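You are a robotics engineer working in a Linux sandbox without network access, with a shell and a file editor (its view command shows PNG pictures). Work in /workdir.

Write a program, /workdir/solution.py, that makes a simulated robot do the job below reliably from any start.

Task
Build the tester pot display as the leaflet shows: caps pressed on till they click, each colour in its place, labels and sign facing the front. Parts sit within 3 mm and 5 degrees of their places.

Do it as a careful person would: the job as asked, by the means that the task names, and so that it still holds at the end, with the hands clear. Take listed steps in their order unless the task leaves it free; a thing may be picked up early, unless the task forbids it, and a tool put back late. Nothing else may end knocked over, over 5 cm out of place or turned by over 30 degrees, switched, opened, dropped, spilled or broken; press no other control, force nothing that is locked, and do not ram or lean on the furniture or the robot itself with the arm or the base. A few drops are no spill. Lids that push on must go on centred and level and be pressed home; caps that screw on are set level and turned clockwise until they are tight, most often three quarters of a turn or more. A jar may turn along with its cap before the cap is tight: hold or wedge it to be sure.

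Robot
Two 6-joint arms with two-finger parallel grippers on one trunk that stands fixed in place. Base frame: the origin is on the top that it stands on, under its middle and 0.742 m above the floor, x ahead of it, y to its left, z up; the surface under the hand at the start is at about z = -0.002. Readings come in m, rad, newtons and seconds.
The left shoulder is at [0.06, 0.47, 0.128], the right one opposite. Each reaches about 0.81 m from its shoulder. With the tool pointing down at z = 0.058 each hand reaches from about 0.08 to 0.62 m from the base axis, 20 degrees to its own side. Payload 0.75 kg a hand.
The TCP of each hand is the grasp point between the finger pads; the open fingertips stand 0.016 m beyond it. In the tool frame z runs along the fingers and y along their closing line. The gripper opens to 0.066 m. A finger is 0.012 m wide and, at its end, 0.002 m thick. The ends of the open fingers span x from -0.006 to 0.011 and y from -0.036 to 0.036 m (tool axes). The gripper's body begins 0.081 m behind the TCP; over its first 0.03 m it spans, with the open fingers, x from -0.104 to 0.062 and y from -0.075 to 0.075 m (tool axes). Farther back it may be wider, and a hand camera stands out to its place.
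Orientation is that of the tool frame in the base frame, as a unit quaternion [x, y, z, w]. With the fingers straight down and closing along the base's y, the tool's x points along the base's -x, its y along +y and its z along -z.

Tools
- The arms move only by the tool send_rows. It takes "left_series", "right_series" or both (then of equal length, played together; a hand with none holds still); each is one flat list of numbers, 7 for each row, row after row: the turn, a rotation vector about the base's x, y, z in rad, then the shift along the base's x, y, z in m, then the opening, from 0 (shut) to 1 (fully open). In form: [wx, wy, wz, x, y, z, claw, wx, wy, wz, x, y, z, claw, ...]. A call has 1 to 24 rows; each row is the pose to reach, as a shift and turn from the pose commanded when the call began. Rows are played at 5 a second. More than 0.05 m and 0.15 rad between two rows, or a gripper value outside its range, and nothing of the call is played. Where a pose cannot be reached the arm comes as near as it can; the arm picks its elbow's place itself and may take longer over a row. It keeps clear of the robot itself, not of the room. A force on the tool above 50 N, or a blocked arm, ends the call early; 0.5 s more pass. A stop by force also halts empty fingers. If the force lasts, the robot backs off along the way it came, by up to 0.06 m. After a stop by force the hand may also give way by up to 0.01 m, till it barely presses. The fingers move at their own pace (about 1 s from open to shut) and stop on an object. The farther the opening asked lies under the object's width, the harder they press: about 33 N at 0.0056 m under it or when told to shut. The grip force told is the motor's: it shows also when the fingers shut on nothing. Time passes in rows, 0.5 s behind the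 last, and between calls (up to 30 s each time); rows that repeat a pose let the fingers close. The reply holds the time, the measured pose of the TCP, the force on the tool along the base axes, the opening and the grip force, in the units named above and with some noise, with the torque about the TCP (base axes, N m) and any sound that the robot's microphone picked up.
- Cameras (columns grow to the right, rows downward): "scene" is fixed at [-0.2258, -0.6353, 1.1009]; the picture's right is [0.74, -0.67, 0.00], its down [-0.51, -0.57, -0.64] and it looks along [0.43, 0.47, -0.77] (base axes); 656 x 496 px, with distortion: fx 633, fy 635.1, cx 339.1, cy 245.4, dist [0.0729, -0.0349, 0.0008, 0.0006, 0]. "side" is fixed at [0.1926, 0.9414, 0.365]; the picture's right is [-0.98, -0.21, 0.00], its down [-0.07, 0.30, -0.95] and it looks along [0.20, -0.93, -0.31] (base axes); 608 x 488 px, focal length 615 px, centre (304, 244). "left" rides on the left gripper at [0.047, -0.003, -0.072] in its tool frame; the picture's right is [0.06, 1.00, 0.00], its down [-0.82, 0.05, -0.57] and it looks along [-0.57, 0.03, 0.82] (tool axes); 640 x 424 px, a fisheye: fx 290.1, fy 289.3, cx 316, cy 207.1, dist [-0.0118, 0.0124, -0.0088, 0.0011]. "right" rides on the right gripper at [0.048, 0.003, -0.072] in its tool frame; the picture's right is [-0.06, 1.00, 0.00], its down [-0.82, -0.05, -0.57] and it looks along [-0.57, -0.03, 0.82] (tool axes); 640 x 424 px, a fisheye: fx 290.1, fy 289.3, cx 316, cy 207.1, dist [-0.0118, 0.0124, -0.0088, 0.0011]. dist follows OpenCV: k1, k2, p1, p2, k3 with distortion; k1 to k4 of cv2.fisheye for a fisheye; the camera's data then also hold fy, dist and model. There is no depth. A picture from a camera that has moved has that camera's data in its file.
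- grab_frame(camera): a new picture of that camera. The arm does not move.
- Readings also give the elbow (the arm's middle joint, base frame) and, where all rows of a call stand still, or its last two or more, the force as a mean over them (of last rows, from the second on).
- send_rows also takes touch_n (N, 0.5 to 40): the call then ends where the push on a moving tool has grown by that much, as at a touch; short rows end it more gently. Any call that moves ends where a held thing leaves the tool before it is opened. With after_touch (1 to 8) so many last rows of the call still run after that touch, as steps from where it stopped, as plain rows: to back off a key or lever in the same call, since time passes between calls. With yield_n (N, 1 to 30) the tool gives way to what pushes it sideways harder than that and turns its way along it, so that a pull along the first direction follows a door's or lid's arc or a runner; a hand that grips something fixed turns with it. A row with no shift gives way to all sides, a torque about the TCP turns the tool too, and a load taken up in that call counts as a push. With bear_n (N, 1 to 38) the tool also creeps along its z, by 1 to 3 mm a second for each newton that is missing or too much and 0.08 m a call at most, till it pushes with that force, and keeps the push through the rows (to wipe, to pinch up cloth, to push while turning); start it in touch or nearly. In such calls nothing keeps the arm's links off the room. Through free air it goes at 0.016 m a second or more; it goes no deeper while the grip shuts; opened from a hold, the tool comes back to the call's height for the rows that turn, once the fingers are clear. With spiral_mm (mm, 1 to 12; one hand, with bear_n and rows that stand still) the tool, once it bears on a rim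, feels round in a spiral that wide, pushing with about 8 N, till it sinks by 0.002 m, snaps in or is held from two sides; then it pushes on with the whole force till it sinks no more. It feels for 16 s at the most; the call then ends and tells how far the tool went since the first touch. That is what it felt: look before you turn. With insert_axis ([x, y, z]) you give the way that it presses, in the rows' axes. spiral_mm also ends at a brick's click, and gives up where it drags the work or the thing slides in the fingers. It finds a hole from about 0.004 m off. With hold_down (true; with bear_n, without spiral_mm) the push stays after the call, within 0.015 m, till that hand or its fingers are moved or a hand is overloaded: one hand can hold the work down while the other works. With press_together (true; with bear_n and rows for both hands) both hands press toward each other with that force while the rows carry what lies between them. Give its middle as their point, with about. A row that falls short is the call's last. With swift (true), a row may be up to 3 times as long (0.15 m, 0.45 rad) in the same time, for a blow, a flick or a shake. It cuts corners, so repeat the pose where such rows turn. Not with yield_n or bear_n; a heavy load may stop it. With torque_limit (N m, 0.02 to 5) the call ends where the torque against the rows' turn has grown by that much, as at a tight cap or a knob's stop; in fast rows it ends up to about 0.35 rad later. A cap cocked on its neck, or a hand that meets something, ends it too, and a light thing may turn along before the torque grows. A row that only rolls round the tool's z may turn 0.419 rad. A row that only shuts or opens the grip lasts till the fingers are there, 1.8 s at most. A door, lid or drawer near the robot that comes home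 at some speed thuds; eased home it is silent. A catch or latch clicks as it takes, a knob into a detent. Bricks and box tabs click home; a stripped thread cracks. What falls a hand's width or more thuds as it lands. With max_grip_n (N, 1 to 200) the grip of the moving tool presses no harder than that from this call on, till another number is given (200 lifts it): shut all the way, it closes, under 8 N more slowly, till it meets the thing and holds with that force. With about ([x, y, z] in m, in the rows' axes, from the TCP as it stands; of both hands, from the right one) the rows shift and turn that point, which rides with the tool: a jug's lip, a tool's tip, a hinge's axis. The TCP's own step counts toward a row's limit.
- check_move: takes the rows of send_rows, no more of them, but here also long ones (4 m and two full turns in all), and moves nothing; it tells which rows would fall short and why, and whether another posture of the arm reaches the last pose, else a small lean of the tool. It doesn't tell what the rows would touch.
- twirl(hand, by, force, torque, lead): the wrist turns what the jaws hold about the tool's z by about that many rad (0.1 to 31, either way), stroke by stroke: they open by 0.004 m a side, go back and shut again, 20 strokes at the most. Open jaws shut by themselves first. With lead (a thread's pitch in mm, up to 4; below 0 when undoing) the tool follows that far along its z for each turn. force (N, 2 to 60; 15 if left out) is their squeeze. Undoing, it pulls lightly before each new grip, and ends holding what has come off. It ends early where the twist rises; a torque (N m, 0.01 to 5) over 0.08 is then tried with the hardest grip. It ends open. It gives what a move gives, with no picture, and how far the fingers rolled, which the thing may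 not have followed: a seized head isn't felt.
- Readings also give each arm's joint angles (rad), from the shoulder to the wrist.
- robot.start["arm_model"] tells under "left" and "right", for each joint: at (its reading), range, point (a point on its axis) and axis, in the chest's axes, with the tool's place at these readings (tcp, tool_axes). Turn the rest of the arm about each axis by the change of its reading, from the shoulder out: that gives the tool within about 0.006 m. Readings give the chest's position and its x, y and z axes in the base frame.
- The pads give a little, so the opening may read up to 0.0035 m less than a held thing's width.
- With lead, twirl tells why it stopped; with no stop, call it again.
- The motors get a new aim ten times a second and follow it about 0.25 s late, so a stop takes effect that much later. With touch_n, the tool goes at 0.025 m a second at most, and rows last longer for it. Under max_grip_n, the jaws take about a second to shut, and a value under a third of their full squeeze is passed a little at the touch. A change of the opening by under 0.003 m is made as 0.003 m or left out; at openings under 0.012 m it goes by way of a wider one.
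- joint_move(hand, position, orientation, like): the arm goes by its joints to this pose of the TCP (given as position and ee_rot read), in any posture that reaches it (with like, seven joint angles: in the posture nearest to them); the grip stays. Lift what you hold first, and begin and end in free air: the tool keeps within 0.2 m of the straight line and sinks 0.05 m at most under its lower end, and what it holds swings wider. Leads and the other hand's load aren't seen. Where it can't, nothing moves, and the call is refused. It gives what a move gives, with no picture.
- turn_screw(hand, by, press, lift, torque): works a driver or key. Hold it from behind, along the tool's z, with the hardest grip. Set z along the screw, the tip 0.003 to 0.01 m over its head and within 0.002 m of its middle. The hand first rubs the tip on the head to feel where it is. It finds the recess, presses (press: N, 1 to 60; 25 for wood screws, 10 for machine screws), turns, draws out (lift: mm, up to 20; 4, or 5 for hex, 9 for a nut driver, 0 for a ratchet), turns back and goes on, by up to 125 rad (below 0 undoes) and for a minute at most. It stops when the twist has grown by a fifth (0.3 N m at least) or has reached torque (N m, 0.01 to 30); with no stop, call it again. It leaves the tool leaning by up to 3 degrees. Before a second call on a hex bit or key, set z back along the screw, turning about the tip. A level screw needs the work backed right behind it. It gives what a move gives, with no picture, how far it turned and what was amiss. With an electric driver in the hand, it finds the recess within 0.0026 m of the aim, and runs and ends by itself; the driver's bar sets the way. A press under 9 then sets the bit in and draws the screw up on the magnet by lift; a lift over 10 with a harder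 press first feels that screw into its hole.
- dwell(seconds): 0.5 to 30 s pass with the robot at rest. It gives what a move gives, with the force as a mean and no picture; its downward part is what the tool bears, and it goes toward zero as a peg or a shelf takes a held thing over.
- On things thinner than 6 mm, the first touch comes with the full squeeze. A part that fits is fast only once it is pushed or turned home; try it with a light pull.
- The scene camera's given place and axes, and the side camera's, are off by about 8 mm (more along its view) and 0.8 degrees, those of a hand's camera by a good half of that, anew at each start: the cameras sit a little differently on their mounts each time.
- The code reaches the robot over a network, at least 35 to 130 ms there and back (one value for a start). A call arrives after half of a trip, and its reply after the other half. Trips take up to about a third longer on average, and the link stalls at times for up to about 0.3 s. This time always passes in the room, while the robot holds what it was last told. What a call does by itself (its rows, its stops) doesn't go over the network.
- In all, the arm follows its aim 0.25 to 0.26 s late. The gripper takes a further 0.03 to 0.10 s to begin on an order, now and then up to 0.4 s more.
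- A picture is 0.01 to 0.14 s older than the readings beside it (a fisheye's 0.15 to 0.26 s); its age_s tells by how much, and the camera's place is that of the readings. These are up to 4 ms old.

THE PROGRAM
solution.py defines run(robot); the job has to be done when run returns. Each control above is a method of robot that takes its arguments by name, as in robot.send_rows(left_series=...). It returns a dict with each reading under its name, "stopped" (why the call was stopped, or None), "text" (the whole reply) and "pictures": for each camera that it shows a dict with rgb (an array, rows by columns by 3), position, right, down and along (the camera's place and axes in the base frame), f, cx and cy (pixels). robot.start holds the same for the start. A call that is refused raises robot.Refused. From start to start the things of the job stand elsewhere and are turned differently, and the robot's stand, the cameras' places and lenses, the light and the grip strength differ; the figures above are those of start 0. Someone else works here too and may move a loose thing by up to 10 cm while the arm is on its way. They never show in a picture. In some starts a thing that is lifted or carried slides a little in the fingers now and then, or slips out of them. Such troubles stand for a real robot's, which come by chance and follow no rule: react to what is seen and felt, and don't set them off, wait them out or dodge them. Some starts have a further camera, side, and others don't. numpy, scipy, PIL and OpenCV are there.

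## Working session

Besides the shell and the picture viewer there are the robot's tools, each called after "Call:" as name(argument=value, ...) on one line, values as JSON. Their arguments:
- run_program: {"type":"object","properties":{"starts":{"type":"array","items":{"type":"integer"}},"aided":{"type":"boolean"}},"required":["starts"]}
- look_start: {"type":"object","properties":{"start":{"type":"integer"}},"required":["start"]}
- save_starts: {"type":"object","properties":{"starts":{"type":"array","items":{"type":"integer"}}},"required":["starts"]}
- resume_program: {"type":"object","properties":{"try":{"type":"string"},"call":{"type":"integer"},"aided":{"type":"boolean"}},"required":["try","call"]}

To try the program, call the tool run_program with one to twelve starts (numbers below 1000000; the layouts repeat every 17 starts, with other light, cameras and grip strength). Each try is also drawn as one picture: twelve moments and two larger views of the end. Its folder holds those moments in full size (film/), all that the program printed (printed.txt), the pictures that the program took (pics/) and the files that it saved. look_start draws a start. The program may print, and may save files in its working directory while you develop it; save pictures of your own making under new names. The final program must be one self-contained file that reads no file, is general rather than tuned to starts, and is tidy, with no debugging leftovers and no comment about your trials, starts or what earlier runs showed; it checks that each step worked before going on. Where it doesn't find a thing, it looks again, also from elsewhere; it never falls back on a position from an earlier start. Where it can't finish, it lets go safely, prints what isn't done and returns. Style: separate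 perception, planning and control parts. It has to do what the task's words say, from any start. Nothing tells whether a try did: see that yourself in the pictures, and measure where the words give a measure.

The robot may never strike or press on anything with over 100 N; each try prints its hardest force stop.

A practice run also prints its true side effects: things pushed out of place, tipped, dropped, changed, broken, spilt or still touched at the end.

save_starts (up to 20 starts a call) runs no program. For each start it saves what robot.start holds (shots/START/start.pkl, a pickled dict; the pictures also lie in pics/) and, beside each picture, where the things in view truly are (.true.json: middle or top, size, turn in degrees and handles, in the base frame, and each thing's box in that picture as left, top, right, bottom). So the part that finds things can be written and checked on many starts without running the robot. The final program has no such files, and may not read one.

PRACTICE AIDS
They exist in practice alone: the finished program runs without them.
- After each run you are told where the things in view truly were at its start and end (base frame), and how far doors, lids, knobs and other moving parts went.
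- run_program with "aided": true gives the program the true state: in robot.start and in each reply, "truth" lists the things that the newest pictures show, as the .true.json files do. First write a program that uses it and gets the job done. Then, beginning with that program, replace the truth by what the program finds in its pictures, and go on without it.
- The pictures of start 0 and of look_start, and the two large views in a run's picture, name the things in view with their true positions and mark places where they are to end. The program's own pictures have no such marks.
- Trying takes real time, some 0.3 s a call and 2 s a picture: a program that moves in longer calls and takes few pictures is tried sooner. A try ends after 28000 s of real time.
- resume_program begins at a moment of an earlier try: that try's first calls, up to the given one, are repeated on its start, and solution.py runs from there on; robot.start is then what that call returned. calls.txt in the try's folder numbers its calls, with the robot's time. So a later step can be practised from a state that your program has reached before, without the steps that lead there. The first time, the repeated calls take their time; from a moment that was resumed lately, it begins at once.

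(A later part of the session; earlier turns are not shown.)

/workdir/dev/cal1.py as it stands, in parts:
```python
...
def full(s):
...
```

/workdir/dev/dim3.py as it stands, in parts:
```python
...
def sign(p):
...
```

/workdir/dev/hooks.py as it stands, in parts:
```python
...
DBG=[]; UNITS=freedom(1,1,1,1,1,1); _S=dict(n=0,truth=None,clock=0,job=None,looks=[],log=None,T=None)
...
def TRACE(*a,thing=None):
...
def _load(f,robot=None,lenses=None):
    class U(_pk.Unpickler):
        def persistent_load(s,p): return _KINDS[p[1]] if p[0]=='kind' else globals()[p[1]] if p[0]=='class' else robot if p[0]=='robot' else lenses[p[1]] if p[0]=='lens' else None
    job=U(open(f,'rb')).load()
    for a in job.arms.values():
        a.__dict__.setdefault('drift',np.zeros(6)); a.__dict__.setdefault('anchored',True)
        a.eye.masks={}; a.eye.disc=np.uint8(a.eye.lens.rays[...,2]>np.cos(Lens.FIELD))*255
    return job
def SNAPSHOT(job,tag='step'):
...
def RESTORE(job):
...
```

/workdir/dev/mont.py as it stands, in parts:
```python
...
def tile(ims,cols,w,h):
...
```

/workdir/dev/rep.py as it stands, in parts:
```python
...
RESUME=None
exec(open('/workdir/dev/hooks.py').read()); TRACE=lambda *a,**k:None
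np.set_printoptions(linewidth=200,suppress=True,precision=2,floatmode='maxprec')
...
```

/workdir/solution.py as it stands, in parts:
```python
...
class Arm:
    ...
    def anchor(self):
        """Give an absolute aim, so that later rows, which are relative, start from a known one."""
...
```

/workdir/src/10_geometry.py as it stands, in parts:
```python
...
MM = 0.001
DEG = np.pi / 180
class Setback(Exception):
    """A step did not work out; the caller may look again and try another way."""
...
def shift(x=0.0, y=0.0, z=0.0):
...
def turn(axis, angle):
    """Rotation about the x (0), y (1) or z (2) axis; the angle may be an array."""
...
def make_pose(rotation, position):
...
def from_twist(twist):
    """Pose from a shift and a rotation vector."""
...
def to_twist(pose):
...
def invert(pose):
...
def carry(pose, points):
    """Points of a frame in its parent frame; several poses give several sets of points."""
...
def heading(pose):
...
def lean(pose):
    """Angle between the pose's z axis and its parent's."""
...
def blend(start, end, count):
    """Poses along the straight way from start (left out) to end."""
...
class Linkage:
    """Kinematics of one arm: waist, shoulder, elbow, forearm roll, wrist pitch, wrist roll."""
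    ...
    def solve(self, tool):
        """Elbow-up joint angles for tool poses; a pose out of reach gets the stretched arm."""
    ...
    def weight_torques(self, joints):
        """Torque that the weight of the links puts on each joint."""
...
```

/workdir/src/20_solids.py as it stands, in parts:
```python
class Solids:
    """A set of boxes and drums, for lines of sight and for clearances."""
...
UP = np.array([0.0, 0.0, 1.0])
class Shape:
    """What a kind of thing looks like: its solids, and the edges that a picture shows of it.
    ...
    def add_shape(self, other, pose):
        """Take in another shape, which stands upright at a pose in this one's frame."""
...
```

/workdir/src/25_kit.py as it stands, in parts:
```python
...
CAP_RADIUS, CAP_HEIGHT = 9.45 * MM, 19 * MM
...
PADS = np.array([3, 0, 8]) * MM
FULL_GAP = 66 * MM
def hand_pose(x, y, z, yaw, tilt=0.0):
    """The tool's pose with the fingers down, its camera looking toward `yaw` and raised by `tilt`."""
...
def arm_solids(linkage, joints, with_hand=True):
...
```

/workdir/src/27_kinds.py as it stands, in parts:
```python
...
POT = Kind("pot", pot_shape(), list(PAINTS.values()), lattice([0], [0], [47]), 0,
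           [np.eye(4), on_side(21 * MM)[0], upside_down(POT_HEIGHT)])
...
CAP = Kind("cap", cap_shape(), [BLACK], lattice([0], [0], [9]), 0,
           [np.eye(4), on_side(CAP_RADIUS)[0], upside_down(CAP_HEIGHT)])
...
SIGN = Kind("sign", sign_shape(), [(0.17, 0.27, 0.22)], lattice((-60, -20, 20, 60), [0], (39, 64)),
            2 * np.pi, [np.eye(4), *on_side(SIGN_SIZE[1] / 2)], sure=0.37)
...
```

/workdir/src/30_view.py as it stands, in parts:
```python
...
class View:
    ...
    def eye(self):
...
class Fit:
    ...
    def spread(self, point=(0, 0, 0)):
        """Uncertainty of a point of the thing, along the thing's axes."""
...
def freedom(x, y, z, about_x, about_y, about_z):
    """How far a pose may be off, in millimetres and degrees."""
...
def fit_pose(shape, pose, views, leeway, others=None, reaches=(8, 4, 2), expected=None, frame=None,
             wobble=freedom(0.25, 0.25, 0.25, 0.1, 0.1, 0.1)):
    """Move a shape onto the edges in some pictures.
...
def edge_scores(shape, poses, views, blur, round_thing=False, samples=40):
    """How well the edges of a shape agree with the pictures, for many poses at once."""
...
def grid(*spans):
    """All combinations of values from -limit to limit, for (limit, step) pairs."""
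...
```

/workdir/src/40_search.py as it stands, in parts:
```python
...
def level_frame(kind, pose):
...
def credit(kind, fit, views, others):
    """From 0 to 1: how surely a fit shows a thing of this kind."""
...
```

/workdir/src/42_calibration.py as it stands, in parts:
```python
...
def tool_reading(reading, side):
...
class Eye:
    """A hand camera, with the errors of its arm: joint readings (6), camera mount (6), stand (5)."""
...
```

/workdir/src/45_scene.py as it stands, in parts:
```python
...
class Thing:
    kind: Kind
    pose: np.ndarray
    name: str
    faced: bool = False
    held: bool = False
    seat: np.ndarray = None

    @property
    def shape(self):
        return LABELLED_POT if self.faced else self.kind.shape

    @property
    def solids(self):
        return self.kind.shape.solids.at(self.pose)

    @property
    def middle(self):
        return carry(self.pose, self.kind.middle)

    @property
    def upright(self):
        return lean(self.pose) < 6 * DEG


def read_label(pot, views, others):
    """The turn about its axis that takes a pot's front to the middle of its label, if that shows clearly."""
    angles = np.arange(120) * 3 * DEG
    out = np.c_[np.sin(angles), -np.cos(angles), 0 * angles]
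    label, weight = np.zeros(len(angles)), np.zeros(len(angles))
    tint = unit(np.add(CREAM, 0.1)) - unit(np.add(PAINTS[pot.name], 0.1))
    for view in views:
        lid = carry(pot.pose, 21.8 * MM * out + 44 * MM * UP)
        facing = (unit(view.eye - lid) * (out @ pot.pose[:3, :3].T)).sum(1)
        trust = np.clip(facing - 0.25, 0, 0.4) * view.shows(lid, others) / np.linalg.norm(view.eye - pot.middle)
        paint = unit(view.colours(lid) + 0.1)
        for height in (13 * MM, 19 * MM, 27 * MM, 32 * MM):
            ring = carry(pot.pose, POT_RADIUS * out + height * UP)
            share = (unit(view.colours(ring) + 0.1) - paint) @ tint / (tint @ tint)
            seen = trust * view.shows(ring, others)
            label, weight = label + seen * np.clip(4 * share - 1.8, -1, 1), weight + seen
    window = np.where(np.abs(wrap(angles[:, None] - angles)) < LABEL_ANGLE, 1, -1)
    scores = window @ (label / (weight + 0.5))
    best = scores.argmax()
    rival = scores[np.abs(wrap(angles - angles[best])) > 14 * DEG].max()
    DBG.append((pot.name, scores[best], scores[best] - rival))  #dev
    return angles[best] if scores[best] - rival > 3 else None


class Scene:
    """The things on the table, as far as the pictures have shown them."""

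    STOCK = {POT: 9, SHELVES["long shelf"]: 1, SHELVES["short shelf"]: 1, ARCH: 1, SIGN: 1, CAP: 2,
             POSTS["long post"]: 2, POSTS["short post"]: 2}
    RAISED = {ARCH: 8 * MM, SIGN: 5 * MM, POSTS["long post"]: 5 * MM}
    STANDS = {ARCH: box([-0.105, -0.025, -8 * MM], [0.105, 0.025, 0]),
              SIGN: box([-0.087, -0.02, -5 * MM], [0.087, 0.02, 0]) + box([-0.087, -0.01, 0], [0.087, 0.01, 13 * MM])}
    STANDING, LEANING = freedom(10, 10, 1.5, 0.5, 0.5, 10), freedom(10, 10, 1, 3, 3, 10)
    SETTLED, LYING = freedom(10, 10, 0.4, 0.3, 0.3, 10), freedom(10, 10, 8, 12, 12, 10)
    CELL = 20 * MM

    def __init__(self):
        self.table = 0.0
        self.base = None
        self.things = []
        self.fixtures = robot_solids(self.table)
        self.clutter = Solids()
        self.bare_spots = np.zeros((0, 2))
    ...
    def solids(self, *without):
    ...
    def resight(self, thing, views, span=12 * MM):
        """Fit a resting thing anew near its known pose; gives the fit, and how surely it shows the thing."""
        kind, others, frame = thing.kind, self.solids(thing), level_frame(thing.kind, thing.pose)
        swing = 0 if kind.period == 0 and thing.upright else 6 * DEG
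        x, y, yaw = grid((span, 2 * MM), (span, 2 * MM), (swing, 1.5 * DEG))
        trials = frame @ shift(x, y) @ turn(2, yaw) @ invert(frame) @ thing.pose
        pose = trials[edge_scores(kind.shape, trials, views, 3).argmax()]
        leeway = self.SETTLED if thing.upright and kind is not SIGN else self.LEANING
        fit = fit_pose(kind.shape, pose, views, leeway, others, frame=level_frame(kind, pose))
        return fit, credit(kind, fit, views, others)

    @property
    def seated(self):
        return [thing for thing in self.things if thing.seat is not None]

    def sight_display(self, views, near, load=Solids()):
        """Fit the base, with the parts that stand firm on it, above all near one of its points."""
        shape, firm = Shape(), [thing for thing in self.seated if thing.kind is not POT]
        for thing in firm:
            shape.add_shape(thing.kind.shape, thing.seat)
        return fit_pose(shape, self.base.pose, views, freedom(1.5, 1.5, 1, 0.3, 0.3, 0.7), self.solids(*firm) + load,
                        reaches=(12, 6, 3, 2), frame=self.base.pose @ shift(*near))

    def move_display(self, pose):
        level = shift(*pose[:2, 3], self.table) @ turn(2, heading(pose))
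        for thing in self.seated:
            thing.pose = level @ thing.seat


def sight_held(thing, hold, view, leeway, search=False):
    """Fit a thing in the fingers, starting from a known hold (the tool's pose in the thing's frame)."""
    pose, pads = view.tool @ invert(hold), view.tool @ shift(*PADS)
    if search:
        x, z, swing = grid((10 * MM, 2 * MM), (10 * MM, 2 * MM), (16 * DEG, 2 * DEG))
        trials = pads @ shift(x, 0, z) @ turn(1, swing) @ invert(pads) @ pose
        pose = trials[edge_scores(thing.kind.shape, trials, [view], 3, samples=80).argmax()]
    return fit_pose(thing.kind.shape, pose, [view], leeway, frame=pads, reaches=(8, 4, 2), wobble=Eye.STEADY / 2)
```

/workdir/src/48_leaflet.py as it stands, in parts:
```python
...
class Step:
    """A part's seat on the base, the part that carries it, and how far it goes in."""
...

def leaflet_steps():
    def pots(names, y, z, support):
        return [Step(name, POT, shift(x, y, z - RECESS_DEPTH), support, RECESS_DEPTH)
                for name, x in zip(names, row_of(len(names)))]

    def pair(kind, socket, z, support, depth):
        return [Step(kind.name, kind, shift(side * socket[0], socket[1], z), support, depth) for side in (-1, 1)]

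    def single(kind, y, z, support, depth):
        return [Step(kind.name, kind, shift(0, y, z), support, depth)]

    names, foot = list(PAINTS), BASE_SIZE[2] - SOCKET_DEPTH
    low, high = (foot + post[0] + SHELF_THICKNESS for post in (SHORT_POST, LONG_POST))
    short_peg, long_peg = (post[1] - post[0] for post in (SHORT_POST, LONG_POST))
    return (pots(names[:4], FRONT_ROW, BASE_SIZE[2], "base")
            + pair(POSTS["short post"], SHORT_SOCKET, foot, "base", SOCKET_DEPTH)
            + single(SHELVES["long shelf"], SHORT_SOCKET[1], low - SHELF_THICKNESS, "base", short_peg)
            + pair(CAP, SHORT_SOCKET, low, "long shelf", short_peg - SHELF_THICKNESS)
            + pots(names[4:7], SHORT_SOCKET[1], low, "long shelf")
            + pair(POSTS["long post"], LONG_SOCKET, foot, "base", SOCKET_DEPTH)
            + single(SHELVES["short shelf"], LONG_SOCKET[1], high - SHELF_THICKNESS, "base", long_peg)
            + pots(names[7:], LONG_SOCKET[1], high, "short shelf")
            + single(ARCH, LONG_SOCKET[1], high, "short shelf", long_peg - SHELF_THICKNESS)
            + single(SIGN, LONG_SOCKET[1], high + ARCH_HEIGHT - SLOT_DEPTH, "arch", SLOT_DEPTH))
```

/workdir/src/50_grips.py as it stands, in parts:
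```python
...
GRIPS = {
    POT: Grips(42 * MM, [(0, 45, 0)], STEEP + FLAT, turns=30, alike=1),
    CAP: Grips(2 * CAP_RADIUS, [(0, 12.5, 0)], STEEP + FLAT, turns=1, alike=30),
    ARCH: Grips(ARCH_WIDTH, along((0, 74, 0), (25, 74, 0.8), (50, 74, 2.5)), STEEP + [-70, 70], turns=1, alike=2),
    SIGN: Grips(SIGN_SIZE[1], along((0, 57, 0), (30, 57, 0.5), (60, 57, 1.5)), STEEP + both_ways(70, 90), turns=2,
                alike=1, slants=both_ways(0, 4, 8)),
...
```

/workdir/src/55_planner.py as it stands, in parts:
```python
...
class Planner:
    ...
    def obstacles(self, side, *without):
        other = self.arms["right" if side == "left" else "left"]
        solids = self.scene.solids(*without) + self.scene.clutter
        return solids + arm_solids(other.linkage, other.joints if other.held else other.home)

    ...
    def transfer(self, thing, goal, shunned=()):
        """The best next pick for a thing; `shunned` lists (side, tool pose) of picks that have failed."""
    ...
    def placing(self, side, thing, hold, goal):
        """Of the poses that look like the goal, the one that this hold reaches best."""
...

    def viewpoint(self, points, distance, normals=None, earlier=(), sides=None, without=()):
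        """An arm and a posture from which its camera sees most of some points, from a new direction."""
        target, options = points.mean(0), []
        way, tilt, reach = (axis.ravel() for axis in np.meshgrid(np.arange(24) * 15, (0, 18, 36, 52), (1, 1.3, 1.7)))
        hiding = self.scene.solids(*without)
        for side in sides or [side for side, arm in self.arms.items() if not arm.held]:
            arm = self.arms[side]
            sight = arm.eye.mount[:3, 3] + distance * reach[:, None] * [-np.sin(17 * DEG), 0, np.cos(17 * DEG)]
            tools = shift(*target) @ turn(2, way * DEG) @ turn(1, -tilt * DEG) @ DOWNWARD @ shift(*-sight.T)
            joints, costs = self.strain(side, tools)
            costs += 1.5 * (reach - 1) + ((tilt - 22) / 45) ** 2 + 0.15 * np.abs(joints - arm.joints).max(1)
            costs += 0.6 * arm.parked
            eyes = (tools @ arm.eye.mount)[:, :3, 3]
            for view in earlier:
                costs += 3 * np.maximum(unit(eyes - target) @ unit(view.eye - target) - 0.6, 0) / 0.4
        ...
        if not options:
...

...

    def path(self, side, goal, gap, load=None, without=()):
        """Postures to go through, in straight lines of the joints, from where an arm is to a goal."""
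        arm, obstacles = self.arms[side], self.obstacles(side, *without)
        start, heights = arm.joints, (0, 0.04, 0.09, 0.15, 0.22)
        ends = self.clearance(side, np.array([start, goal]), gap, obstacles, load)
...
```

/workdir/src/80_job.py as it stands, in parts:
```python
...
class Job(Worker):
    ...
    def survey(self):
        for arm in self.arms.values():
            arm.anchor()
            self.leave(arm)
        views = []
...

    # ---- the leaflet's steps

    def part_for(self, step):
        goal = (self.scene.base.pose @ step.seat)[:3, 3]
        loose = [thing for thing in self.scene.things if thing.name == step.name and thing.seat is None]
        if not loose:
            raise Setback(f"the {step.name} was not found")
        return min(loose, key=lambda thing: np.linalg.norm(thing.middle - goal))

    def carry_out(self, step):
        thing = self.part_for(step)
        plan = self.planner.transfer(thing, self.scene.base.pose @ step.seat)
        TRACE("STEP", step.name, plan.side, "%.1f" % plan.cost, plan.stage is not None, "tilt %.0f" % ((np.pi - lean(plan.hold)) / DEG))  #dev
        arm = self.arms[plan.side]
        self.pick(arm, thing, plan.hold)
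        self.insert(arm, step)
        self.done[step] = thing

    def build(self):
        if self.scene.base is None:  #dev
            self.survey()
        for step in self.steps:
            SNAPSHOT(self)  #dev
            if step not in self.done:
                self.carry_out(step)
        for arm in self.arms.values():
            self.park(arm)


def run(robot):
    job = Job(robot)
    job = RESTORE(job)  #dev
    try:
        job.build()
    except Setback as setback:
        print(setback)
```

```bash
cd /workdir && rm dev/extra.py && cat > src/60_arm.py <<'E'


# ======================================================================================
# Control: one arm
# ======================================================================================

class Arm:
    """Moves one arm along joint paths, making up for its calibration errors and joint friction."""

    ROWS_PER_CALL = 24
    LEAST_MOVES = np.array([0.8, 1, 1, 2, 2, 2]) / 1000
    COMPLIANCE = 1 / np.array([150, 250, 350, 50, 150, 50])

    def __init__(self, robot, side):
        self.robot, self.side = robot, side
        self.eye = Eye(robot.start, side)
        self.stated = self.eye.stated_linkage
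        self.home = self.stated.solve(hand_pose(0.24, 0.5 * self.stated.sign, 0.25, 0.15 * self.stated.sign))
        self.held = self.hold = self.read_joints = self.gap = self.force = None
        self.parked, self.opening, self.clicks = False, 1.0, 0
        self.overshoots = np.zeros((3, 6))
        self.note(robot.start)
        self.aim = self.read_joints

    # ---- what the arm reports

    def note(self, reading):
        self.read_joints = self.stated.solve(tool_reading(reading, self.side))
        self.gap = reading[self.side + "_finger_gap"]
        self.force = np.array(reading[self.side + "_contact_force"])
        self.clicks += any(sound in str(reading.get("heard")) for sound in ("snap", "click"))

    @property
    def linkage(self):
        return self.eye.linkage

    @property
    def joints(self):
        return self.read_joints + self.eye.offsets

    @property
    def tool(self):
        return self.linkage.tool(self.joints)

    def grips(self, thing):
        return -4.5 * MM < self.gap - GRIPS[thing.kind].width < 2 * MM and self.gap > 0.8 * MM

    def look(self, screens):
        view = self.eye.view(self.robot.grab_frame(camera=self.side)["pictures"][self.side], self.gap, screens)
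        self.read_joints = view.read_joints
        return view

    # ---- commands

    def arrive(self, aim, reading):
        self.note(reading)
        self.aim = self.read_joints if reading["stopped"] else aim
        if self.held:
            self.held.pose = self.tool @ invert(self.hold)
        if reading["stopped"]:
            raise Setback(f"the {self.side} arm was stopped: {reading['stopped']}")

    def play(self, aims):
        """Send joint aims as rows."""
        for first in range(0, len(aims), self.ROWS_PER_CALL):
            chunk = np.array(aims[first:first + self.ROWS_PER_CALL])
            origin, tools = self.stated.tool(self.aim), self.stated.tool(chunk)
            turns = Rotation.from_matrix(tools[:, :3, :3] @ origin[:3, :3].T).as_rotvec()
            rows = np.c_[turns, tools[:, :3, 3] - origin[:3, 3], np.full(len(chunk), self.opening)]
            self.arrive(chunk[-1], self.robot.send_rows(**{self.side + "_series": rows.ravel().tolist()}))

    def jump(self, aim):
        """Give an aim close by. It is absolute, and so undoes the errors that rows, being relative, gather."""
        tool, (waist, shoulder, elbow, roll, pitch, spin) = self.stated.tool(aim), aim
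        try:
            self.arrive(aim, self.robot.joint_move(hand=self.side, position=tool[:3, 3].tolist(),
                                                   orientation=Rotation.from_matrix(tool[:3, :3]).as_quat().tolist(),
                                                   like=[waist, shoulder, 0.0, elbow, roll, pitch, spin]))
        except self.robot.Refused as refusal:  #dev
            TRACE("REFUSED", refusal); self.play([aim])  #dev
        except self.robot.Refused:
            self.play([aim])

    def set_gap(self, gap):
        self.opening = float(np.clip(gap / FULL_GAP, 0, 1))
        self.play([self.aim] * 3)

    # ---- friction

    def slack(self, joints):
        """Middle and half width of the band round its aim in which friction lets each joint rest."""
        load = self.linkage.weight_torques(joints)
        middle = np.array([0, 4 + 3.6 * load[1], 1.7 * load[2], 17 * load[3], 1 + 5 * load[4], 0])
        half = np.array([2.8, 10 + 1.6 * abs(load[1]), 2.3 * abs(load[2]), 1.9, 3.3, 2.8])
        return middle / 1000 + self.eye.offsets, half / 1000

    def aim_for(self, joints, ways):
        """The aim that takes each joint to its angle, coming up (1), down (-1) or staying (0)."""
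        middle, half = self.slack(joints)
        overshoot = np.where(ways == 0, self.overshoots[1:].mean(0), self.overshoots[ways, np.arange(6)])
        return joints - middle + ways * half - overshoot

    def ways(self, move):
        return np.sign(move).astype(int) * (np.abs(move) > self.LEAST_MOVES)

    def relax(self):
        """Stay in place, and push on nothing."""
        self.jump(self.aim_for(self.joints, np.zeros(6, int)))

    # ---- long moves

    def pace(self, path, speed):
        """Postures, one for each row, that run along a joint path with a soft start and end."""
        fine = np.vstack([np.linspace(a, b, 8, endpoint=False) for a, b in zip(path, path[1:])] + [path[-1]])
        tools = self.linkage.tool(fine)
        shifts = np.linalg.norm(np.diff(tools[:, :3, 3], axis=0), axis=1)
        turns = Rotation.from_matrix(tools[1:, :3, :3] @ np.swapaxes(tools[:-1, :3, :3], 1, 2)).magnitude()
        swings = np.abs(np.diff(fine, axis=0)).max(1)
        time = np.r_[0, np.cumsum(np.max([shifts * 5 / speed, turns / 0.125, swings / 0.2], 0) + 1e-9)]
        steps = np.r_[0.15, 0.4, np.ones(int(time[-1])), 0.45, 0.15]
        moments = np.cumsum(steps) / steps.sum() * time[-1]
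        return np.stack([np.interp(moments, time, angles) for angles in fine.T], 1)

    def drive(self, postures):
        """Go through postures, with more rows wherever two lie too far apart for one."""
        rows, last, ways = [self.aim], self.joints, np.zeros(6, int)
        for posture in postures:
            moving = self.ways(posture - last)
            last, ways = np.where(moving, posture, last), np.where(moving, moving, ways)
            aim = self.aim_for(last, ways)
            step = to_twist(invert(self.stated.tool(rows[-1])) @ self.stated.tool(aim))
            count = int(max(np.linalg.norm(step[:3]) / 0.048, np.linalg.norm(step[3:]) / 0.145)) + 1
            rows.extend(np.linspace(rows[-1], aim, count + 1)[1:])
        self.parked = False
        self.play(rows[1:-1])
        if np.linalg.norm((self.linkage.tool(postures[-1]) - self.tool)[:3, 3]) > 25 * MM:
            self.relax()
            raise Setback(f"the {self.side} arm did not get where it was sent")
        self.jump(rows[-1])

    def follow(self, vias, speed=0.2):
        """Go along straight lines of the joints, slowing down at each corner."""
        corners = [self.joints, *vias]
        if vias:
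            self.drive([posture for leg in zip(corners, corners[1:]) for posture in self.pace(leg, speed)])

    def line_to(self, tool, speed=0.06):
        path = np.clip(self.linkage.solve(blend(self.tool, tool, 6)), Linkage.LOWEST - 0.1, Linkage.HIGHEST + 0.1)
        if np.abs(path - self.joints).max() > 1.2:
            raise Setback(f"the {self.side} arm cannot go straight from here")
        self.drive(self.pace([self.joints, *path], speed))

    # ---- short moves

    def creep(self, tool, points, free=True):
        """One short move that takes some points of the tool to their places, above all sideways.

        In free air, what each joint then misses tells how far its friction differs from what was expected.
        """
        before, now = self.joints, self.tool
        level = shift(z=(carry(now, points) - carry(tool, points))[:, 2].mean()) @ tool
        jacobians = [self.linkage.jacobian(before, point) for point in points]
        slopes = np.vstack([jacobian[:3] for jacobian in jacobians] + [jacobians[0][3:], np.eye(6)])
        misses = np.r_[(carry(level, points) - carry(now, points)).ravel(), to_twist(level @ invert(now))[3:], np.zeros(6)]
        stride = max(0.004, 4 * np.abs(misses[:-9]).max())
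        scales = np.r_[np.tile([0.4 * MM, 0.4 * MM, 1.5 * MM], len(points)), [0.008] * 3, [stride] * 6]
        move = np.linalg.lstsq(slopes / scales[:, None], misses / scales, rcond=None)[0]
        move += self.linkage.solve(tool) - self.linkage.solve(level)
        if np.abs(move).max() > 0.25:
            raise Setback(f"the {self.side} arm is too far from where it should be")
        ways = self.ways(move)
        self.jump(self.aim_for(before + move, ways))
        if free:
            self.overshoots[ways, np.arange(6)] += 0.35 * np.clip(self.joints - before - move, -0.005, 0.005)
            self.overshoots *= 0.95

    def bear_down(self, point, spot, most):
        """Press a point of the tool down on a spot, harder and harder, until something clicks; then ease off."""
        aims, clicks, idle = [self.aim], self.clicks, self.force[2]
        while self.clicks == clicks and self.force[2] - idle < most and len(aims) < 20:
            miss = spot - carry(self.tool, point)
            if miss[2] > 4 * MM or np.linalg.norm(miss[:2]) > 5 * MM:
                break
            jacobian = self.linkage.jacobian(self.joints, point)
            step = -4.0 * jacobian[2] * self.COMPLIANCE
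            step[[0, 3, 4]] += 0.7 * np.linalg.lstsq(jacobian[:2, [0, 3, 4]], miss[:2], rcond=0.05)[0]
            aims.append(self.aim + step)
            self.jump(aims[-1])
            TRACE("  bear", (carry(self.tool, point) - spot) / MM, self.force)  #dev
        for aim in aims[:-2:2][::-1]:
            self.jump(aim)
        return self.clicks > clicks
E
cat > src/70_worker.py <<'E'


# ======================================================================================
# Control: looking, picking and placing
# ======================================================================================

class Worker:
    """The skills of the two arms. One arm works at a time, while the other waits at its home posture."""

    PROBES = ((0, 0), (0, 0), (0, 1), (0, -1), (1, 0), (-1, 0))

    def __init__(self, robot):
        self.arms = {side: Arm(robot, side) for side in ("left", "right")}
        self.scene = Scene()
        self.planner = Planner(self.scene, self.arms)

    def other(self, arm):
        return self.arms["right" if arm.side == "left" else "left"]

    def look(self, arm):
        other = self.other(arm)
        return arm.look(arm_solids(other.linkage, other.joints))

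    # ---- moving

    def travel(self, arm, joints, gap=None):
        self.park(self.other(arm))
        self.go(arm, joints, gap)

    def go(self, arm, joints, gap=None):
        vias = self.planner.path(arm.side, joints, max(arm.gap, gap or 0))
        arm.opening = arm.opening if gap is None else gap / FULL_GAP
        arm.follow(vias)
        if gap is not None and abs(arm.gap - gap) > 3 * MM:
            arm.set_gap(gap)

    def park(self, arm):
        if not arm.parked:
            self.go(arm, arm.home)
            arm.parked = True

    def back_off(self, arm):
        arm.line_to(arm.tool @ shift(z=-Planner.BACK_OFF))

    def inspect(self, points, distance, normals=None, count=1, without=(), earlier=()):
        """Pictures of some points, from different directions."""
        views = list(earlier)
        for _ in range(count):
            side, joints = self.planner.viewpoint(points, distance, normals, views, without)
            self.travel(self.arms[side], joints, FULL_GAP)
            views.append(self.look(self.arms[side]))
        return views

    # ---- picking

    def track(self, arm, thing, span):
        fit, score = self.scene.resight(thing, [self.look(arm)], span)
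        TRACE("  track", thing.name, "score %.2f" % score, DBG[-1], "moved", to_twist(invert(thing.pose) @ fit.pose) / UNITS)  #dev
        if fit.support < 0.42:
            raise Missing(thing)
        thing.pose = fit.pose

    def take_hold(self, arm, thing, hold):
        """From right behind a hold, go in and close the fingers; where that fails, come back."""
        self.track(arm, thing, 12 * MM)
        try:
            arm.line_to(thing.pose @ hold @ shift(z=-4 * MM))
            self.track(arm, thing, 4 * MM)
            for _ in range(3):
                arm.creep(thing.pose @ hold, PADS[None])
                if np.linalg.norm(carry(arm.tool, PADS) - carry(thing.pose @ hold, PADS)) < 1.3 * MM:
                    break
            arm.set_gap(0)
            TRACE("  gap %.1f" % (arm.gap / MM), "hold off", to_twist(invert(hold) @ invert(thing.pose) @ arm.tool) / UNITS)  #dev
            if not arm.grips(thing):
                raise Missing(thing)
        except Setback:
            arm.set_gap(GRIPS[thing.kind].open_gap)
            self.back_off(arm)
            raise
        strayed = to_twist(invert(thing.pose @ hold @ shift(*PADS)) @ arm.tool @ shift(*PADS))
        strayed *= [1, 0, 1, 0.5, 1, 1 if thing.kind.period == 0 else 0.5]
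        arm.held, arm.hold = thing, hold @ shift(*PADS) @ from_twist(strayed) @ shift(*-PADS)
        thing.held, thing.seat = True, None

    def pick(self, arm, thing, hold):
        self.travel(arm, arm.linkage.solve(thing.pose @ hold @ shift(z=-Planner.BACK_OFF)), GRIPS[thing.kind].open_gap)
        self.take_hold(arm, thing, hold)
        arm.line_to(shift(z=Planner.RISE) @ arm.tool)

    def check_hold(self, arm):
        """Look how the held thing sits in the fingers; gives the picture."""
        thing, view = arm.held, self.look(arm)
        if not arm.grips(thing):
            raise Setback(f"the {thing.name} has left the fingers")
        thing.pose = sight_held(thing, arm.hold, view)
        arm.hold = invert(thing.pose) @ view.tool
        return view

    def hand_over(self, giver, place, hold):
        thing, taker = giver.held, self.other(giver)
        self.travel(giver, giver.linkage.solve(place @ giver.hold))
        self.check_hold(giver)
        self.go(taker, taker.linkage.solve(thing.pose @ hold @ shift(z=-Planner.BACK_OFF)), GRIPS[thing.kind].open_gap)
        self.take_hold(taker, thing, hold)
        giver.held = None
        giver.set_gap(GRIPS[thing.kind].open_gap)
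        self.back_off(giver)

    # ---- placing

    def aim_at(self, arm, step):
        """Where the seat is, as the camera that rides with the held part sees it."""
        view = self.check_hold(arm)
        if step.support == "table":
            return self.scene.base.pose @ step.seat
        return self.scene.sight_seat(step, [view], arm.held.solids)

    def insert(self, arm, step):
        """Set the held part into its seat and let go; gives which of the seat's like poses it took."""
        seat = self.scene.base.pose @ step.seat
        way_round = invert(seat) @ self.planner.placing(arm.side, arm.held, arm.hold, seat)
        self.travel(arm, arm.linkage.solve(seat @ way_round @ shift(z=step.depth + 25 * MM) @ arm.hold))
        seat = self.aim_at(arm, step)
        for x, y in np.array(self.PROBES) * step.play:
            arm.line_to(seat @ way_round @ shift(z=step.depth + 10 * MM) @ arm.hold, 0.04)
            seat = self.aim_at(arm, step)
            if self.lower(arm, step, seat @ shift(x, y) @ way_round):
                self.let_go(arm)
                return step.seat @ way_round
            arm.line_to(shift(z=16 * MM) @ arm.tool, 0.04)
        raise Setback(f"the {step.name} does not go into its place")

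    def lower(self, arm, step, seat):
        """Go down in short strokes, pushing a little harder where the part stalls; tells whether it went in."""
        def height():
            return carry(invert(seat) @ arm.held.pose, step.feet)[:, 2]

        def stroke(level, free):
            arm.creep(seat @ shift(z=level) @ arm.hold, carry(invert(arm.hold), step.feet), free)
            TRACE("  lower", carry(invert(seat) @ arm.held.pose, step.feet) / MM - step.feet / MM, arm.force[2:])  #dev

        for clearance in (6 * MM, 2.5 * MM):
            stroke(step.depth + clearance, True)
        stalls = 0
        while height().mean() > 0.8 * MM and stalls < step.pushes:
            before = height().mean()
            stroke(max(before - 3.5 * MM, -MM) - stalls * 2 * MM, False)
            stalls += before - height().mean() < 1.3 * MM
            if stalls and height().mean() < 2.5 * MM:
                break
        self.check_hold(arm)
        TRACE("  height", height() / MM)  #dev
        return height().max() < max(3 * MM, step.depth - 6 * MM)

    def let_go(self, arm):
        thing = arm.held
        arm.relax()
        arm.held, thing.held = None, False
        arm.set_gap(GRIPS[thing.kind].release_gap)
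        self.back_off(arm)

    def set_down(self, arm, place):
        thing = arm.held
        self.insert(arm, Step(thing.name, thing.kind, invert(self.scene.base.pose) @ place, "table", 0.0))
        self.scene.stand_on_table(thing)

    def press_cap(self, arm, top):
        """Press on a cap's top with the shut fingertips; tells whether it clicked."""
        arm.set_gap(0)
        tip = (np.array([3.6, 0, 16.4]) + np.clip(-arm.tool[2, 0] / 0.1, -1, 1) * np.array([3.9, 0, 0])) * MM
        tool = make_pose(arm.tool[:3, :3], top) @ shift(*-tip)
        arm.line_to(shift(z=8 * MM) @ tool)
        for height in (4 * MM, 0.5 * MM):
            arm.creep(shift(z=height) @ tool, tip[None], free=height > 2 * MM)
        clicked = arm.bear_down(tip, top, 38)
        arm.line_to(shift(z=40 * MM) @ arm.tool)
        arm.set_gap(GRIPS[CAP].open_gap)
        return clicked
E
python - <<'E'
import re
p='/workdir/src/80_job.py'; s=open(p).read()
s=s.replace("            arm.anchor()\n","            arm.relax()\n")
i=s.index("    # ---- the leaflet's steps")
s=s[:i]+'''    # ---- the leaflet's steps

    def part_for(self, step):
        goal = (self.scene.base.pose @ step.seat)[:3, 3]
        loose = [thing for thing in self.scene.things if thing.name == step.name and thing.seat is None]
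        if not loose:
            raise Setback(f"the {step.name} was not found")
        return min(loose, key=lambda thing: np.linalg.norm(thing.middle - goal))

    def fetch(self, thing, step):
        """Get a thing into a hand, held so that it can go to its seat."""
        for _ in range(4):
            plan = self.planner.transfer(thing, self.scene.base.pose @ step.seat)
            TRACE("STEP", step.name, plan.side, "%.1f" % plan.cost, "stage" * (plan.stage is not None), "air" * (plan.other_hold is not None), "tilt %.0f" % ((np.pi - lean(plan.hold)) / DEG))  #dev
            arm = self.arms[plan.side]
            self.pick(arm, thing, plan.hold)
            if plan.stage is None:
                return arm
            if plan.other_hold is not None:
                self.hand_over(arm, plan.stage, plan.other_hold)
                return self.other(arm)
            self.set_down(arm, plan.stage)
        raise Setback(f"the {thing.name} could not be taken the right way")

    def carry_out(self, step):
        thing = self.part_for(step)
        arm = self.fetch(thing, step)
        clicks = arm.clicks
        seat = self.insert(arm, step)
        view = self.look(arm)
        seen = self.scene.sight_seat(step, [view], thing.solids)
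        TRACE("  CONFIRM", self.scene.misfit(thing, seen @ invert(step.seat) @ seat, [view]))  #dev
        if thing.kind is CAP and arm.clicks == clicks:
            if not self.press_cap(arm, carry(seen, CAP_HEIGHT * UP)):
                TRACE("NO CLICK")  #dev
        thing.seat, thing.pose = seat, self.scene.base.pose @ seat
        self.done[step] = thing

    def build(self):
        if self.scene.base is None:  #dev
            self.survey()
        for step in self.steps:
            SNAPSHOT(self)  #dev
            if step not in self.done:
                self.carry_out(step)
        for arm in self.arms.values():
            self.park(arm)


def run(robot):
    job = Job(robot)
    job = RESTORE(job)  #dev
    try:
        job.build()
    except Setback as setback:
        print(setback)
'''
open(p,'w').write(s)

p='/workdir/src/48_leaflet.py'; s=open(p).read()
s=s.replace('''

def leaflet_steps():''','''
    @property
    def play(self):
        """How far to the side to feel for the seat, where the part does not go in."""
        return {SIGN: 0.8 * MM, POT: 3 * MM}.get(self.kind, 1.8 * MM)

    @property
    def pushes(self):
        """How often to push on where the part stalls; the sign has no chamfer that would lead it in."""
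        return 2 if self.kind is SIGN else 3


def leaflet_steps():''')
open(p,'w').write(s)

p='/workdir/src/55_planner.py'; s=open(p).read()
s=s.replace('''        return solids + arm_solids(other.linkage, other.joints if other.held else other.home)''','''        if other.held and other.held not in without:
            solids += other.held.solids
        return solids + arm_solids(other.linkage, other.joints if other.held else other.home)''')
s=s.replace("earlier=(), sides=None, without=()):","earlier=(), without=()):").replace("for side in sides or [side","for side in [side")
s=s.replace('''    def path(self, side, goal, gap, load=None, without=()):''','''    def path(self, side, goal, gap):''')
s=s.replace('''        arm, obstacles = self.arms[side], self.obstacles(side, *without)
''','''        arm, obstacles = self.arms[side], self.obstacles(side)
        load = carry(invert(arm.hold), arm.held.kind.skin) if arm.held else None
''')
open(p,'w').write(s)

p='/workdir/src/45_scene.py'; s=open(p).read()
s=s.replace('''

def read_label(''','''

class Missing(Setback):
    """A thing is not where it was last seen."""

    def __init__(self, thing):
        super().__init__(f"the {thing.name} is not where it was")
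        self.thing = thing


def unspun(kind, pose, before):
    """A round thing's outline does not show a turn about its axis, so that stays as it was."""
    return pose @ turn(2, -heading(invert(before) @ pose)) if kind.period == 0 else pose


def read_label(''')
i=s.index("        leeway = self.SETTLED if thing.upright")
s=s[:i]+'''        leeway = self.SETTLED if thing.upright and kind is not SIGN else self.LEANING
        fit = fit_pose(kind.shape, pose, views, self.ALOFT if thing.held else leeway, others, frame=level_frame(kind, pose))
        fit.pose = unspun(kind, fit.pose, thing.pose)
        return fit, credit(kind, fit, views, others)

    def stand_on_table(self, thing):
        thing.pose = shift(*thing.pose[:2, 3], self.table) @ turn(2, heading(thing.pose))

    # ---- the display

    @property
    def seated(self):
        return [thing for thing in self.things if thing.seat is not None]

    def sight_display(self, views, near, load=Solids()):
        """Fit the base, with the parts that stand firm on it, above all near one of its points."""
        shape, firm = Shape(), [thing for thing in self.seated if thing.kind is not POT]
        for thing in firm:
            shape.add_shape(thing.kind.shape, thing.seat)
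        fit = fit_pose(shape, self.base.pose, views, freedom(1.5, 1.5, 1, 0.3, 0.3, 0.7), self.solids(*firm) + load,
                       reaches=(12, 6, 3, 2), frame=self.base.pose @ shift(*near))
        TRACE("  display", "%.2f %.0f" % (fit.support, fit.amount), to_twist(invert(self.base.pose @ shift(*near)) @ fit.pose @ shift(*near)) / UNITS, fit.spread(near) / MM)  #dev
        if fit.support < 0.4:
            raise Missing(self.base)
        if fit.spread()[:2].max() < 0.5 * MM:
            self.move_display(fit.pose)
        return fit.pose

    def move_display(self, pose):
        level = shift(*pose[:2, 3], self.table) @ turn(2, heading(pose))
        for thing in self.seated:
            thing.pose = level @ thing.seat

    def sight_seat(self, step, views, load):
        """Where a step's seat is. The posts have some play, so a part that they carry is fitted by itself."""
        base = self.sight_display(views, step.seat[:3, 3], load)
        support = next(thing for thing in self.seated if thing.name == step.support)
        if support is self.base:
            return base @ step.seat
        fit = fit_pose(support.kind.shape, base @ support.seat, views, freedom(1, 1, 0.5, 0.2, 0.2, 0.4),
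                       self.solids(support) + load, frame=base @ step.seat)
        TRACE("  support", "%.2f %.0f" % (fit.support, fit.amount), to_twist(invert(base @ step.seat) @ fit.pose @ invert(support.seat) @ step.seat) / UNITS)  #dev
        return fit.pose @ invert(support.seat) @ step.seat

    def misfit(self, thing, pose, views):
        """How far the outline of a thing lies from that at a given pose."""
        kind = thing.kind
        fit = fit_pose(kind.shape, pose, views, freedom(1, 1, 1, 1.5, 1.5, 1), self.solids(thing), reaches=(12, 6, 3, 2))
        fit.pose = unspun(kind, fit.pose, pose)
        TRACE("  misfit", thing.name, "%.2f %.0f" % (fit.support, fit.amount), to_twist(invert(pose) @ fit.pose) / UNITS)  #dev
        return np.linalg.norm(carry(fit.pose, kind.skin) - carry(pose, kind.skin), axis=1).max() if fit.support > 0.35 else np.inf


def sight_held(thing, hold, view):
    """The pose of a thing in the fingers: near its known hold (the tool's pose in its frame), unless it has slid."""
    shape, pose, pads = thing.kind.shape, view.tool @ invert(hold), view.tool @ shift(*PADS)
    x, z, swing = grid((10 * MM, 2 * MM), (10 * MM, 2 * MM), (16 * DEG, 2 * DEG))
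    trials = pads @ shift(x, 0, z) @ turn(1, swing) @ invert(pads) @ pose
    slid = trials[edge_scores(shape, trials, [view], 3, samples=80).argmax()]
    kept, moved = (fit_pose(shape, start, [view], leeway, expected=pose, frame=pads, wobble=Eye.STEADY / 2)
                   for start, leeway in ((pose, freedom(1.5, 0.3, 1, 0.5, 2, 0.7)), (slid, freedom(5, 0.3, 5, 0.5, 8, 1))))
    TRACE("  held", "%.2f %.2f %.0f" % (kept.support, moved.support, kept.amount), *(to_twist(invert(pads) @ fit.pose @ hold @ shift(*PADS)) / UNITS for fit in (kept, moved)), "SLID" * int(moved.support > kept.support + 0.03))  #dev
    return unspun(thing.kind, (moved if moved.support > kept.support + 0.03 else kept).pose, pose)
'''
s=s.replace("    CELL = 20 * MM","    ALOFT = freedom(5, 5, 4, 1, 1, 2)\n    CELL = 20 * MM")
open(p,'w').write(s)
p='/workdir/dev/hooks.py'; s=open(p).read()
s=s.replace("        a.__dict__.setdefault('drift',np.zeros(6)); a.__dict__.setdefault('anchored',True)\n","")
open(p,'w').write(s)
E
cat dev/strip.py; grep -n "__iadd__\|__add__" src/20_solids.py; ./build.sh dev; rm -rf runs/0[01]* runs/02[0-7]*
```

```text
import sys
out=[]; dedent=None
for l in sys.stdin.read().split('\n'):
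    ind=len(l)-len(l.lstrip())
    if dedent is not None:
        if l.strip() and ind>dedent: l=l[4:]
        else: dedent=None
    if l.endswith('#dev'):
        if l.split('#dev')[0].rstrip().endswith(':'): dedent=ind
        continue
    out.append(l)
print('\n'.join(out).rstrip('\n'))
11:    def __add__(self, other):
2306 solution.py
```

Call:
run_program(starts=[0,1,2,5], aided=true)

```text
start 0: the program ran to its end; ended at 489 s after 365 calls; force stops 0; side effects: show cap1 is still touched; picture: runs/029_start0/film.png
truly, at the start (base frame, m): display base middle [0.322, 0.086, 0.011], turned -98.0 degrees; short post middle [0.143, -0.366, 0.036], turned 31.0 degrees; short post middle [0.473, -0.057, 0.036], turned 98.0 degrees; long post middle [0.355, -0.324, 0.069], turned -112.0 degrees; long post middle [0.411, -0.346, 0.069], turned -112.0 degrees; long shelf middle [0.324, -0.128, 0.003], turned 170.0 degrees; short shelf middle [0.303, -0.21, 0.003], turned -8.0 degrees; sign arch middle [0.545, 0.35, 0.046], turned -100.0 degrees; header sign middle [0.621, -0.274, 0.038], turned -107.0 degrees; red tester pot middle [0.41, 0.379, 0.024], turned 64.0 degrees; orange tester pot middle [0.49, 0.446, 0.024], turned -126.0 degrees; yellow tester pot middle [0.177, 0.186, 0.024], turned -88.0 degrees; green tester pot middle [0.407, 0.455, 0.024], turned -134.0 degrees; teal tester pot middle [0.293, 0.471, 0.024], turned -67.0 degrees; blue tester pot middle [0.518, 0.142, 0.024], turned -165.0 degrees; purple tester pot middle [0.226, 0.288, 0.024], turned -66.0 degrees
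truly, at the end (base frame, m): display base middle [0.322, 0.086, 0.011], turned -98.0 degrees; short post middle [0.311, -0.018, 0.046], turned -43.0 degrees; short post middle [0.34, 0.19, 0.046], turned 72.0 degrees; long post middle [0.355, -0.324, 0.069], turned -112.0 degrees; long post middle [0.411, -0.346, 0.069], turned -112.0 degrees; long shelf middle [0.326, 0.086, 0.069], turned 82.0 degrees; short shelf middle [0.303, -0.21, 0.003], turned -8.0 degrees; sign arch middle [0.545, 0.35, 0.046], turned -100.0 degrees; header sign middle [0.621, -0.274, 0.038], turned -107.0 degrees; red tester pot middle [0.276, 0.191, 0.044], turned -98.0 degrees; orange tester pot middle [0.266, 0.127, 0.044], turned -100.0 degrees; yellow tester pot middle [0.258, 0.064, 0.044], turned -97.0 degrees; green tester pot middle [0.249, 0.001, 0.044], turned 129.0 degrees; teal tester pot middle [0.293, 0.471, 0.024], turned -67.0 degrees; blue tester pot middle [0.518, 0.142, 0.024], turned -165.0 degrees; purple tester pot middle [0.226, 0.288, 0.024], turned -66.0 degrees
the base is not where it was
cpu 36

start 1: the program ran to its end; ended at 960 s after 783 calls; force stops 0; side effects: none; picture: runs/029_start1/film.png
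truly, at the start (base frame, m): display base middle [0.247, 0.014, 0.011], turned 95.0 degrees; short post middle [0.34, -0.421, 0.036], turned -58.0 degrees; short post middle [0.486, -0.404, 0.036], turned -17.0 degrees; long post middle [0.364, -0.358, 0.069], turned -89.0 degrees; long post middle [0.424, -0.357, 0.069], turned -89.0 degrees; long shelf middle [0.381, -0.195, 0.003], turned 0.0 degrees; short shelf middle [0.114, -0.248, 0.003], turned 171.0 degrees; sign arch middle [0.471, 0.319, 0.046], turned -89.0 degrees; header sign middle [0.556, -0.291, 0.038], turned -93.0 degrees; red tester pot middle [0.303, 0.326, 0.024], turned -68.0 degrees; orange tester pot middle [0.379, 0.399, 0.024], turned -114.0 degrees; yellow tester pot middle [0.102, 0.173, 0.024], turned 3.0 degrees; green tester pot middle [0.304, 0.392, 0.024], turned -86.0 degrees; teal tester pot middle [0.166, 0.33, 0.024], turned -81.0 degrees; blue tester pot middle [0.39, 0.178, 0.024], turned -162.0 degrees; purple tester pot middle [0.237, 0.246, 0.024], turned -111.0 degrees
truly, at the end (base frame, m): display base middle [0.247, 0.014, 0.011], turned 95.0 degrees; short post middle [0.254, -0.091, 0.046], turned -12.0 degrees; short post middle [0.234, 0.117, 0.046], turned 163.0 degrees; long post middle [0.187, -0.066, 0.074], turned -53.0 degrees; long post middle [0.173, 0.081, 0.074], turned -6.0 degrees; long shelf middle [0.244, 0.013, 0.069], turned 95.0 degrees; short shelf middle [0.181, 0.008, 0.119], turned -84.0 degrees; sign arch middle [0.181, 0.007, 0.164], turned -84.0 degrees; header sign middle [0.181, 0.006, 0.227], turned 96.0 degrees; red tester pot middle [0.316, -0.077, 0.044], turned 95.0 degrees; orange tester pot middle [0.311, -0.013, 0.044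], turned 94.0 degrees; yellow tester pot middle [0.304, 0.052, 0.044], turned 98.0 degrees; green tester pot middle [0.298, 0.115, 0.044], turned 96.0 degrees; teal tester pot middle [0.251, -0.051, 0.094], turned 96.0 degrees; blue tester pot middle [0.244, 0.013, 0.094], turned 96.0 degrees; purple tester pot middle [0.239, 0.077, 0.094], turned 95.0 degrees
cpu 45

start 2: the program ran to its end; ended at 808 s after 638 calls; force stops 0; side effects: none; picture: runs/029_start2/film.png
truly, at the start (base frame, m): display base middle [0.372, -0.075, 0.009], turned -12.0 degrees; short post middle [0.185, -0.197, 0.035], turned -171.0 degrees; short post middle [0.494, -0.577, 0.035], turned 160.0 degrees; long post middle [0.326, -0.478, 0.067], turned -89.0 degrees; long post middle [0.386, -0.478, 0.067], turned -89.0 degrees; long shelf middle [0.376, -0.238, 0.001], turned 171.0 degrees; short shelf middle [0.272, -0.378, 0.001], turned -7.0 degrees; sign arch middle [0.5, 0.155, 0.044], turned -97.0 degrees; header sign middle [0.536, -0.446, 0.036], turned -63.0 degrees; red tester pot middle [0.351, 0.178, 0.022], turned -94.0 degrees; orange tester pot middle [0.446, 0.269, 0.022], turned -121.0 degrees; yellow tester pot middle [0.174, 0.02, 0.022], turned -85.0 degrees; green tester pot middle [0.362, 0.277, 0.022], turned -93.0 degrees; teal tester pot middle [0.192, 0.321, 0.022], turned 143.0 degrees; blue tester pot middle [0.422, 0.12, 0.022], turned -104.0 degrees; purple tester pot middle [0.267, 0.205, 0.022], turned 47.0 degrees
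truly, at the end (base frame, m): display base middle [0.372, -0.075, 0.009], turned -12.0 degrees; short post middle [0.27, -0.051, 0.045], turned -146.0 degrees; short post middle [0.475, -0.093, 0.045], turned -116.0 degrees; long post middle [0.314, 0.006, 0.072], turned -6.0 degrees; long post middle [0.456, -0.025, 0.072], turned -42.0 degrees; long shelf middle [0.373, -0.072, 0.067], turned 168.0 degrees; short shelf middle [0.385, -0.01, 0.117], turned 168.0 degrees; sign arch middle [0.5, 0.155, 0.044], turned -97.0 degrees; header sign middle [0.536, -0.446, 0.036], turned -63.0 degrees; red tester pot middle [0.265, -0.115, 0.042], turned -10.0 degrees; orange tester pot middle [0.328, -0.129, 0.042], turned -8.0 degrees; yellow tester pot middle [0.391, -0.141, 0.042], turned -10.0 degrees; green tester pot middle [0.454, -0.154, 0.042], turned -9.0 degrees; teal tester pot middle [0.309, -0.06, 0.092], turned -10.0 degrees; blue tester pot middle [0.372, -0.072, 0.092], turned -12.0 degrees; purple tester pot middle [0.436, -0.085, 0.092], turned -10.0 degrees
the pink was not found
cpu 43

start 5: the program ran to its end; ended at 939 s after 736 calls; force stops 0; side effects: none; picture: runs/029_start5/film.png
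truly, at the start (base frame, m): display base middle [0.331, -0.003, 0.004], turned 3.0 degrees; short post middle [0.2, -0.255, 0.029], turned 80.0 degrees; short post middle [0.356, -0.144, 0.029], turned 47.0 degrees; long post middle [0.338, -0.432, 0.062], turned -94.0 degrees; long post middle [0.397, -0.436, 0.062], turned -94.0 degrees; long shelf middle [0.386, -0.222, -0.004], turned -2.0 degrees; short shelf middle [0.284, -0.342, -0.004], turned 4.0 degrees; sign arch middle [0.456, 0.285, 0.039], turned -86.0 degrees; header sign middle [0.602, -0.353, 0.031], turned -59.0 degrees; red tester pot middle [0.295, 0.279, 0.017], turned -60.0 degrees; orange tester pot middle [0.371, 0.371, 0.017], turned -112.0 degrees; yellow tester pot middle [0.133, 0.081, 0.017], turned 131.0 degrees; green tester pot middle [0.305, 0.359, 0.017], turned -83.0 degrees; teal tester pot middle [0.147, 0.321, 0.017], turned -21.0 degrees; blue tester pot middle [0.381, 0.184, 0.017], turned -120.0 degrees; purple tester pot middle [0.233, 0.222, 0.017], turned -78.0 degrees
truly, at the end (base frame, m): display base middle [0.331, -0.003, 0.004], turned 3.0 degrees; short post middle [0.435, 0.006, 0.039], turned -73.0 degrees; short post middle [0.225, -0.006, 0.039], turned 51.0 degrees; long post middle [0.254, 0.059, 0.067], turned 177.0 degrees; long post middle [0.4, 0.068, 0.067], turned -39.0 degrees; long shelf middle [0.331, 0.0, 0.062], turned 3.0 degrees; short shelf middle [0.327, 0.064, 0.112], turned -177.0 degrees; sign arch middle [0.326, 0.063, 0.157], turned -177.0 degrees; header sign middle [0.327, 0.064, 0.22], turned 4.0 degrees; red tester pot middle [0.238, -0.068, 0.037], turned 3.0 degrees; orange tester pot middle [0.303, -0.067, 0.037], turned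 3.0 degrees; yellow tester pot middle [0.366, -0.062, 0.037], turned 2.0 degrees; green tester pot middle [0.43, -0.058, 0.037], turned 4.0 degrees; teal tester pot middle [0.267, -0.004, 0.087], turned 1.0 degrees; blue tester pot middle [0.33, 0.0, 0.087], turned 4.0 degrees; purple tester pot middle [0.394, 0.004, 0.087], turned 2.0 degrees
cpu 46
```

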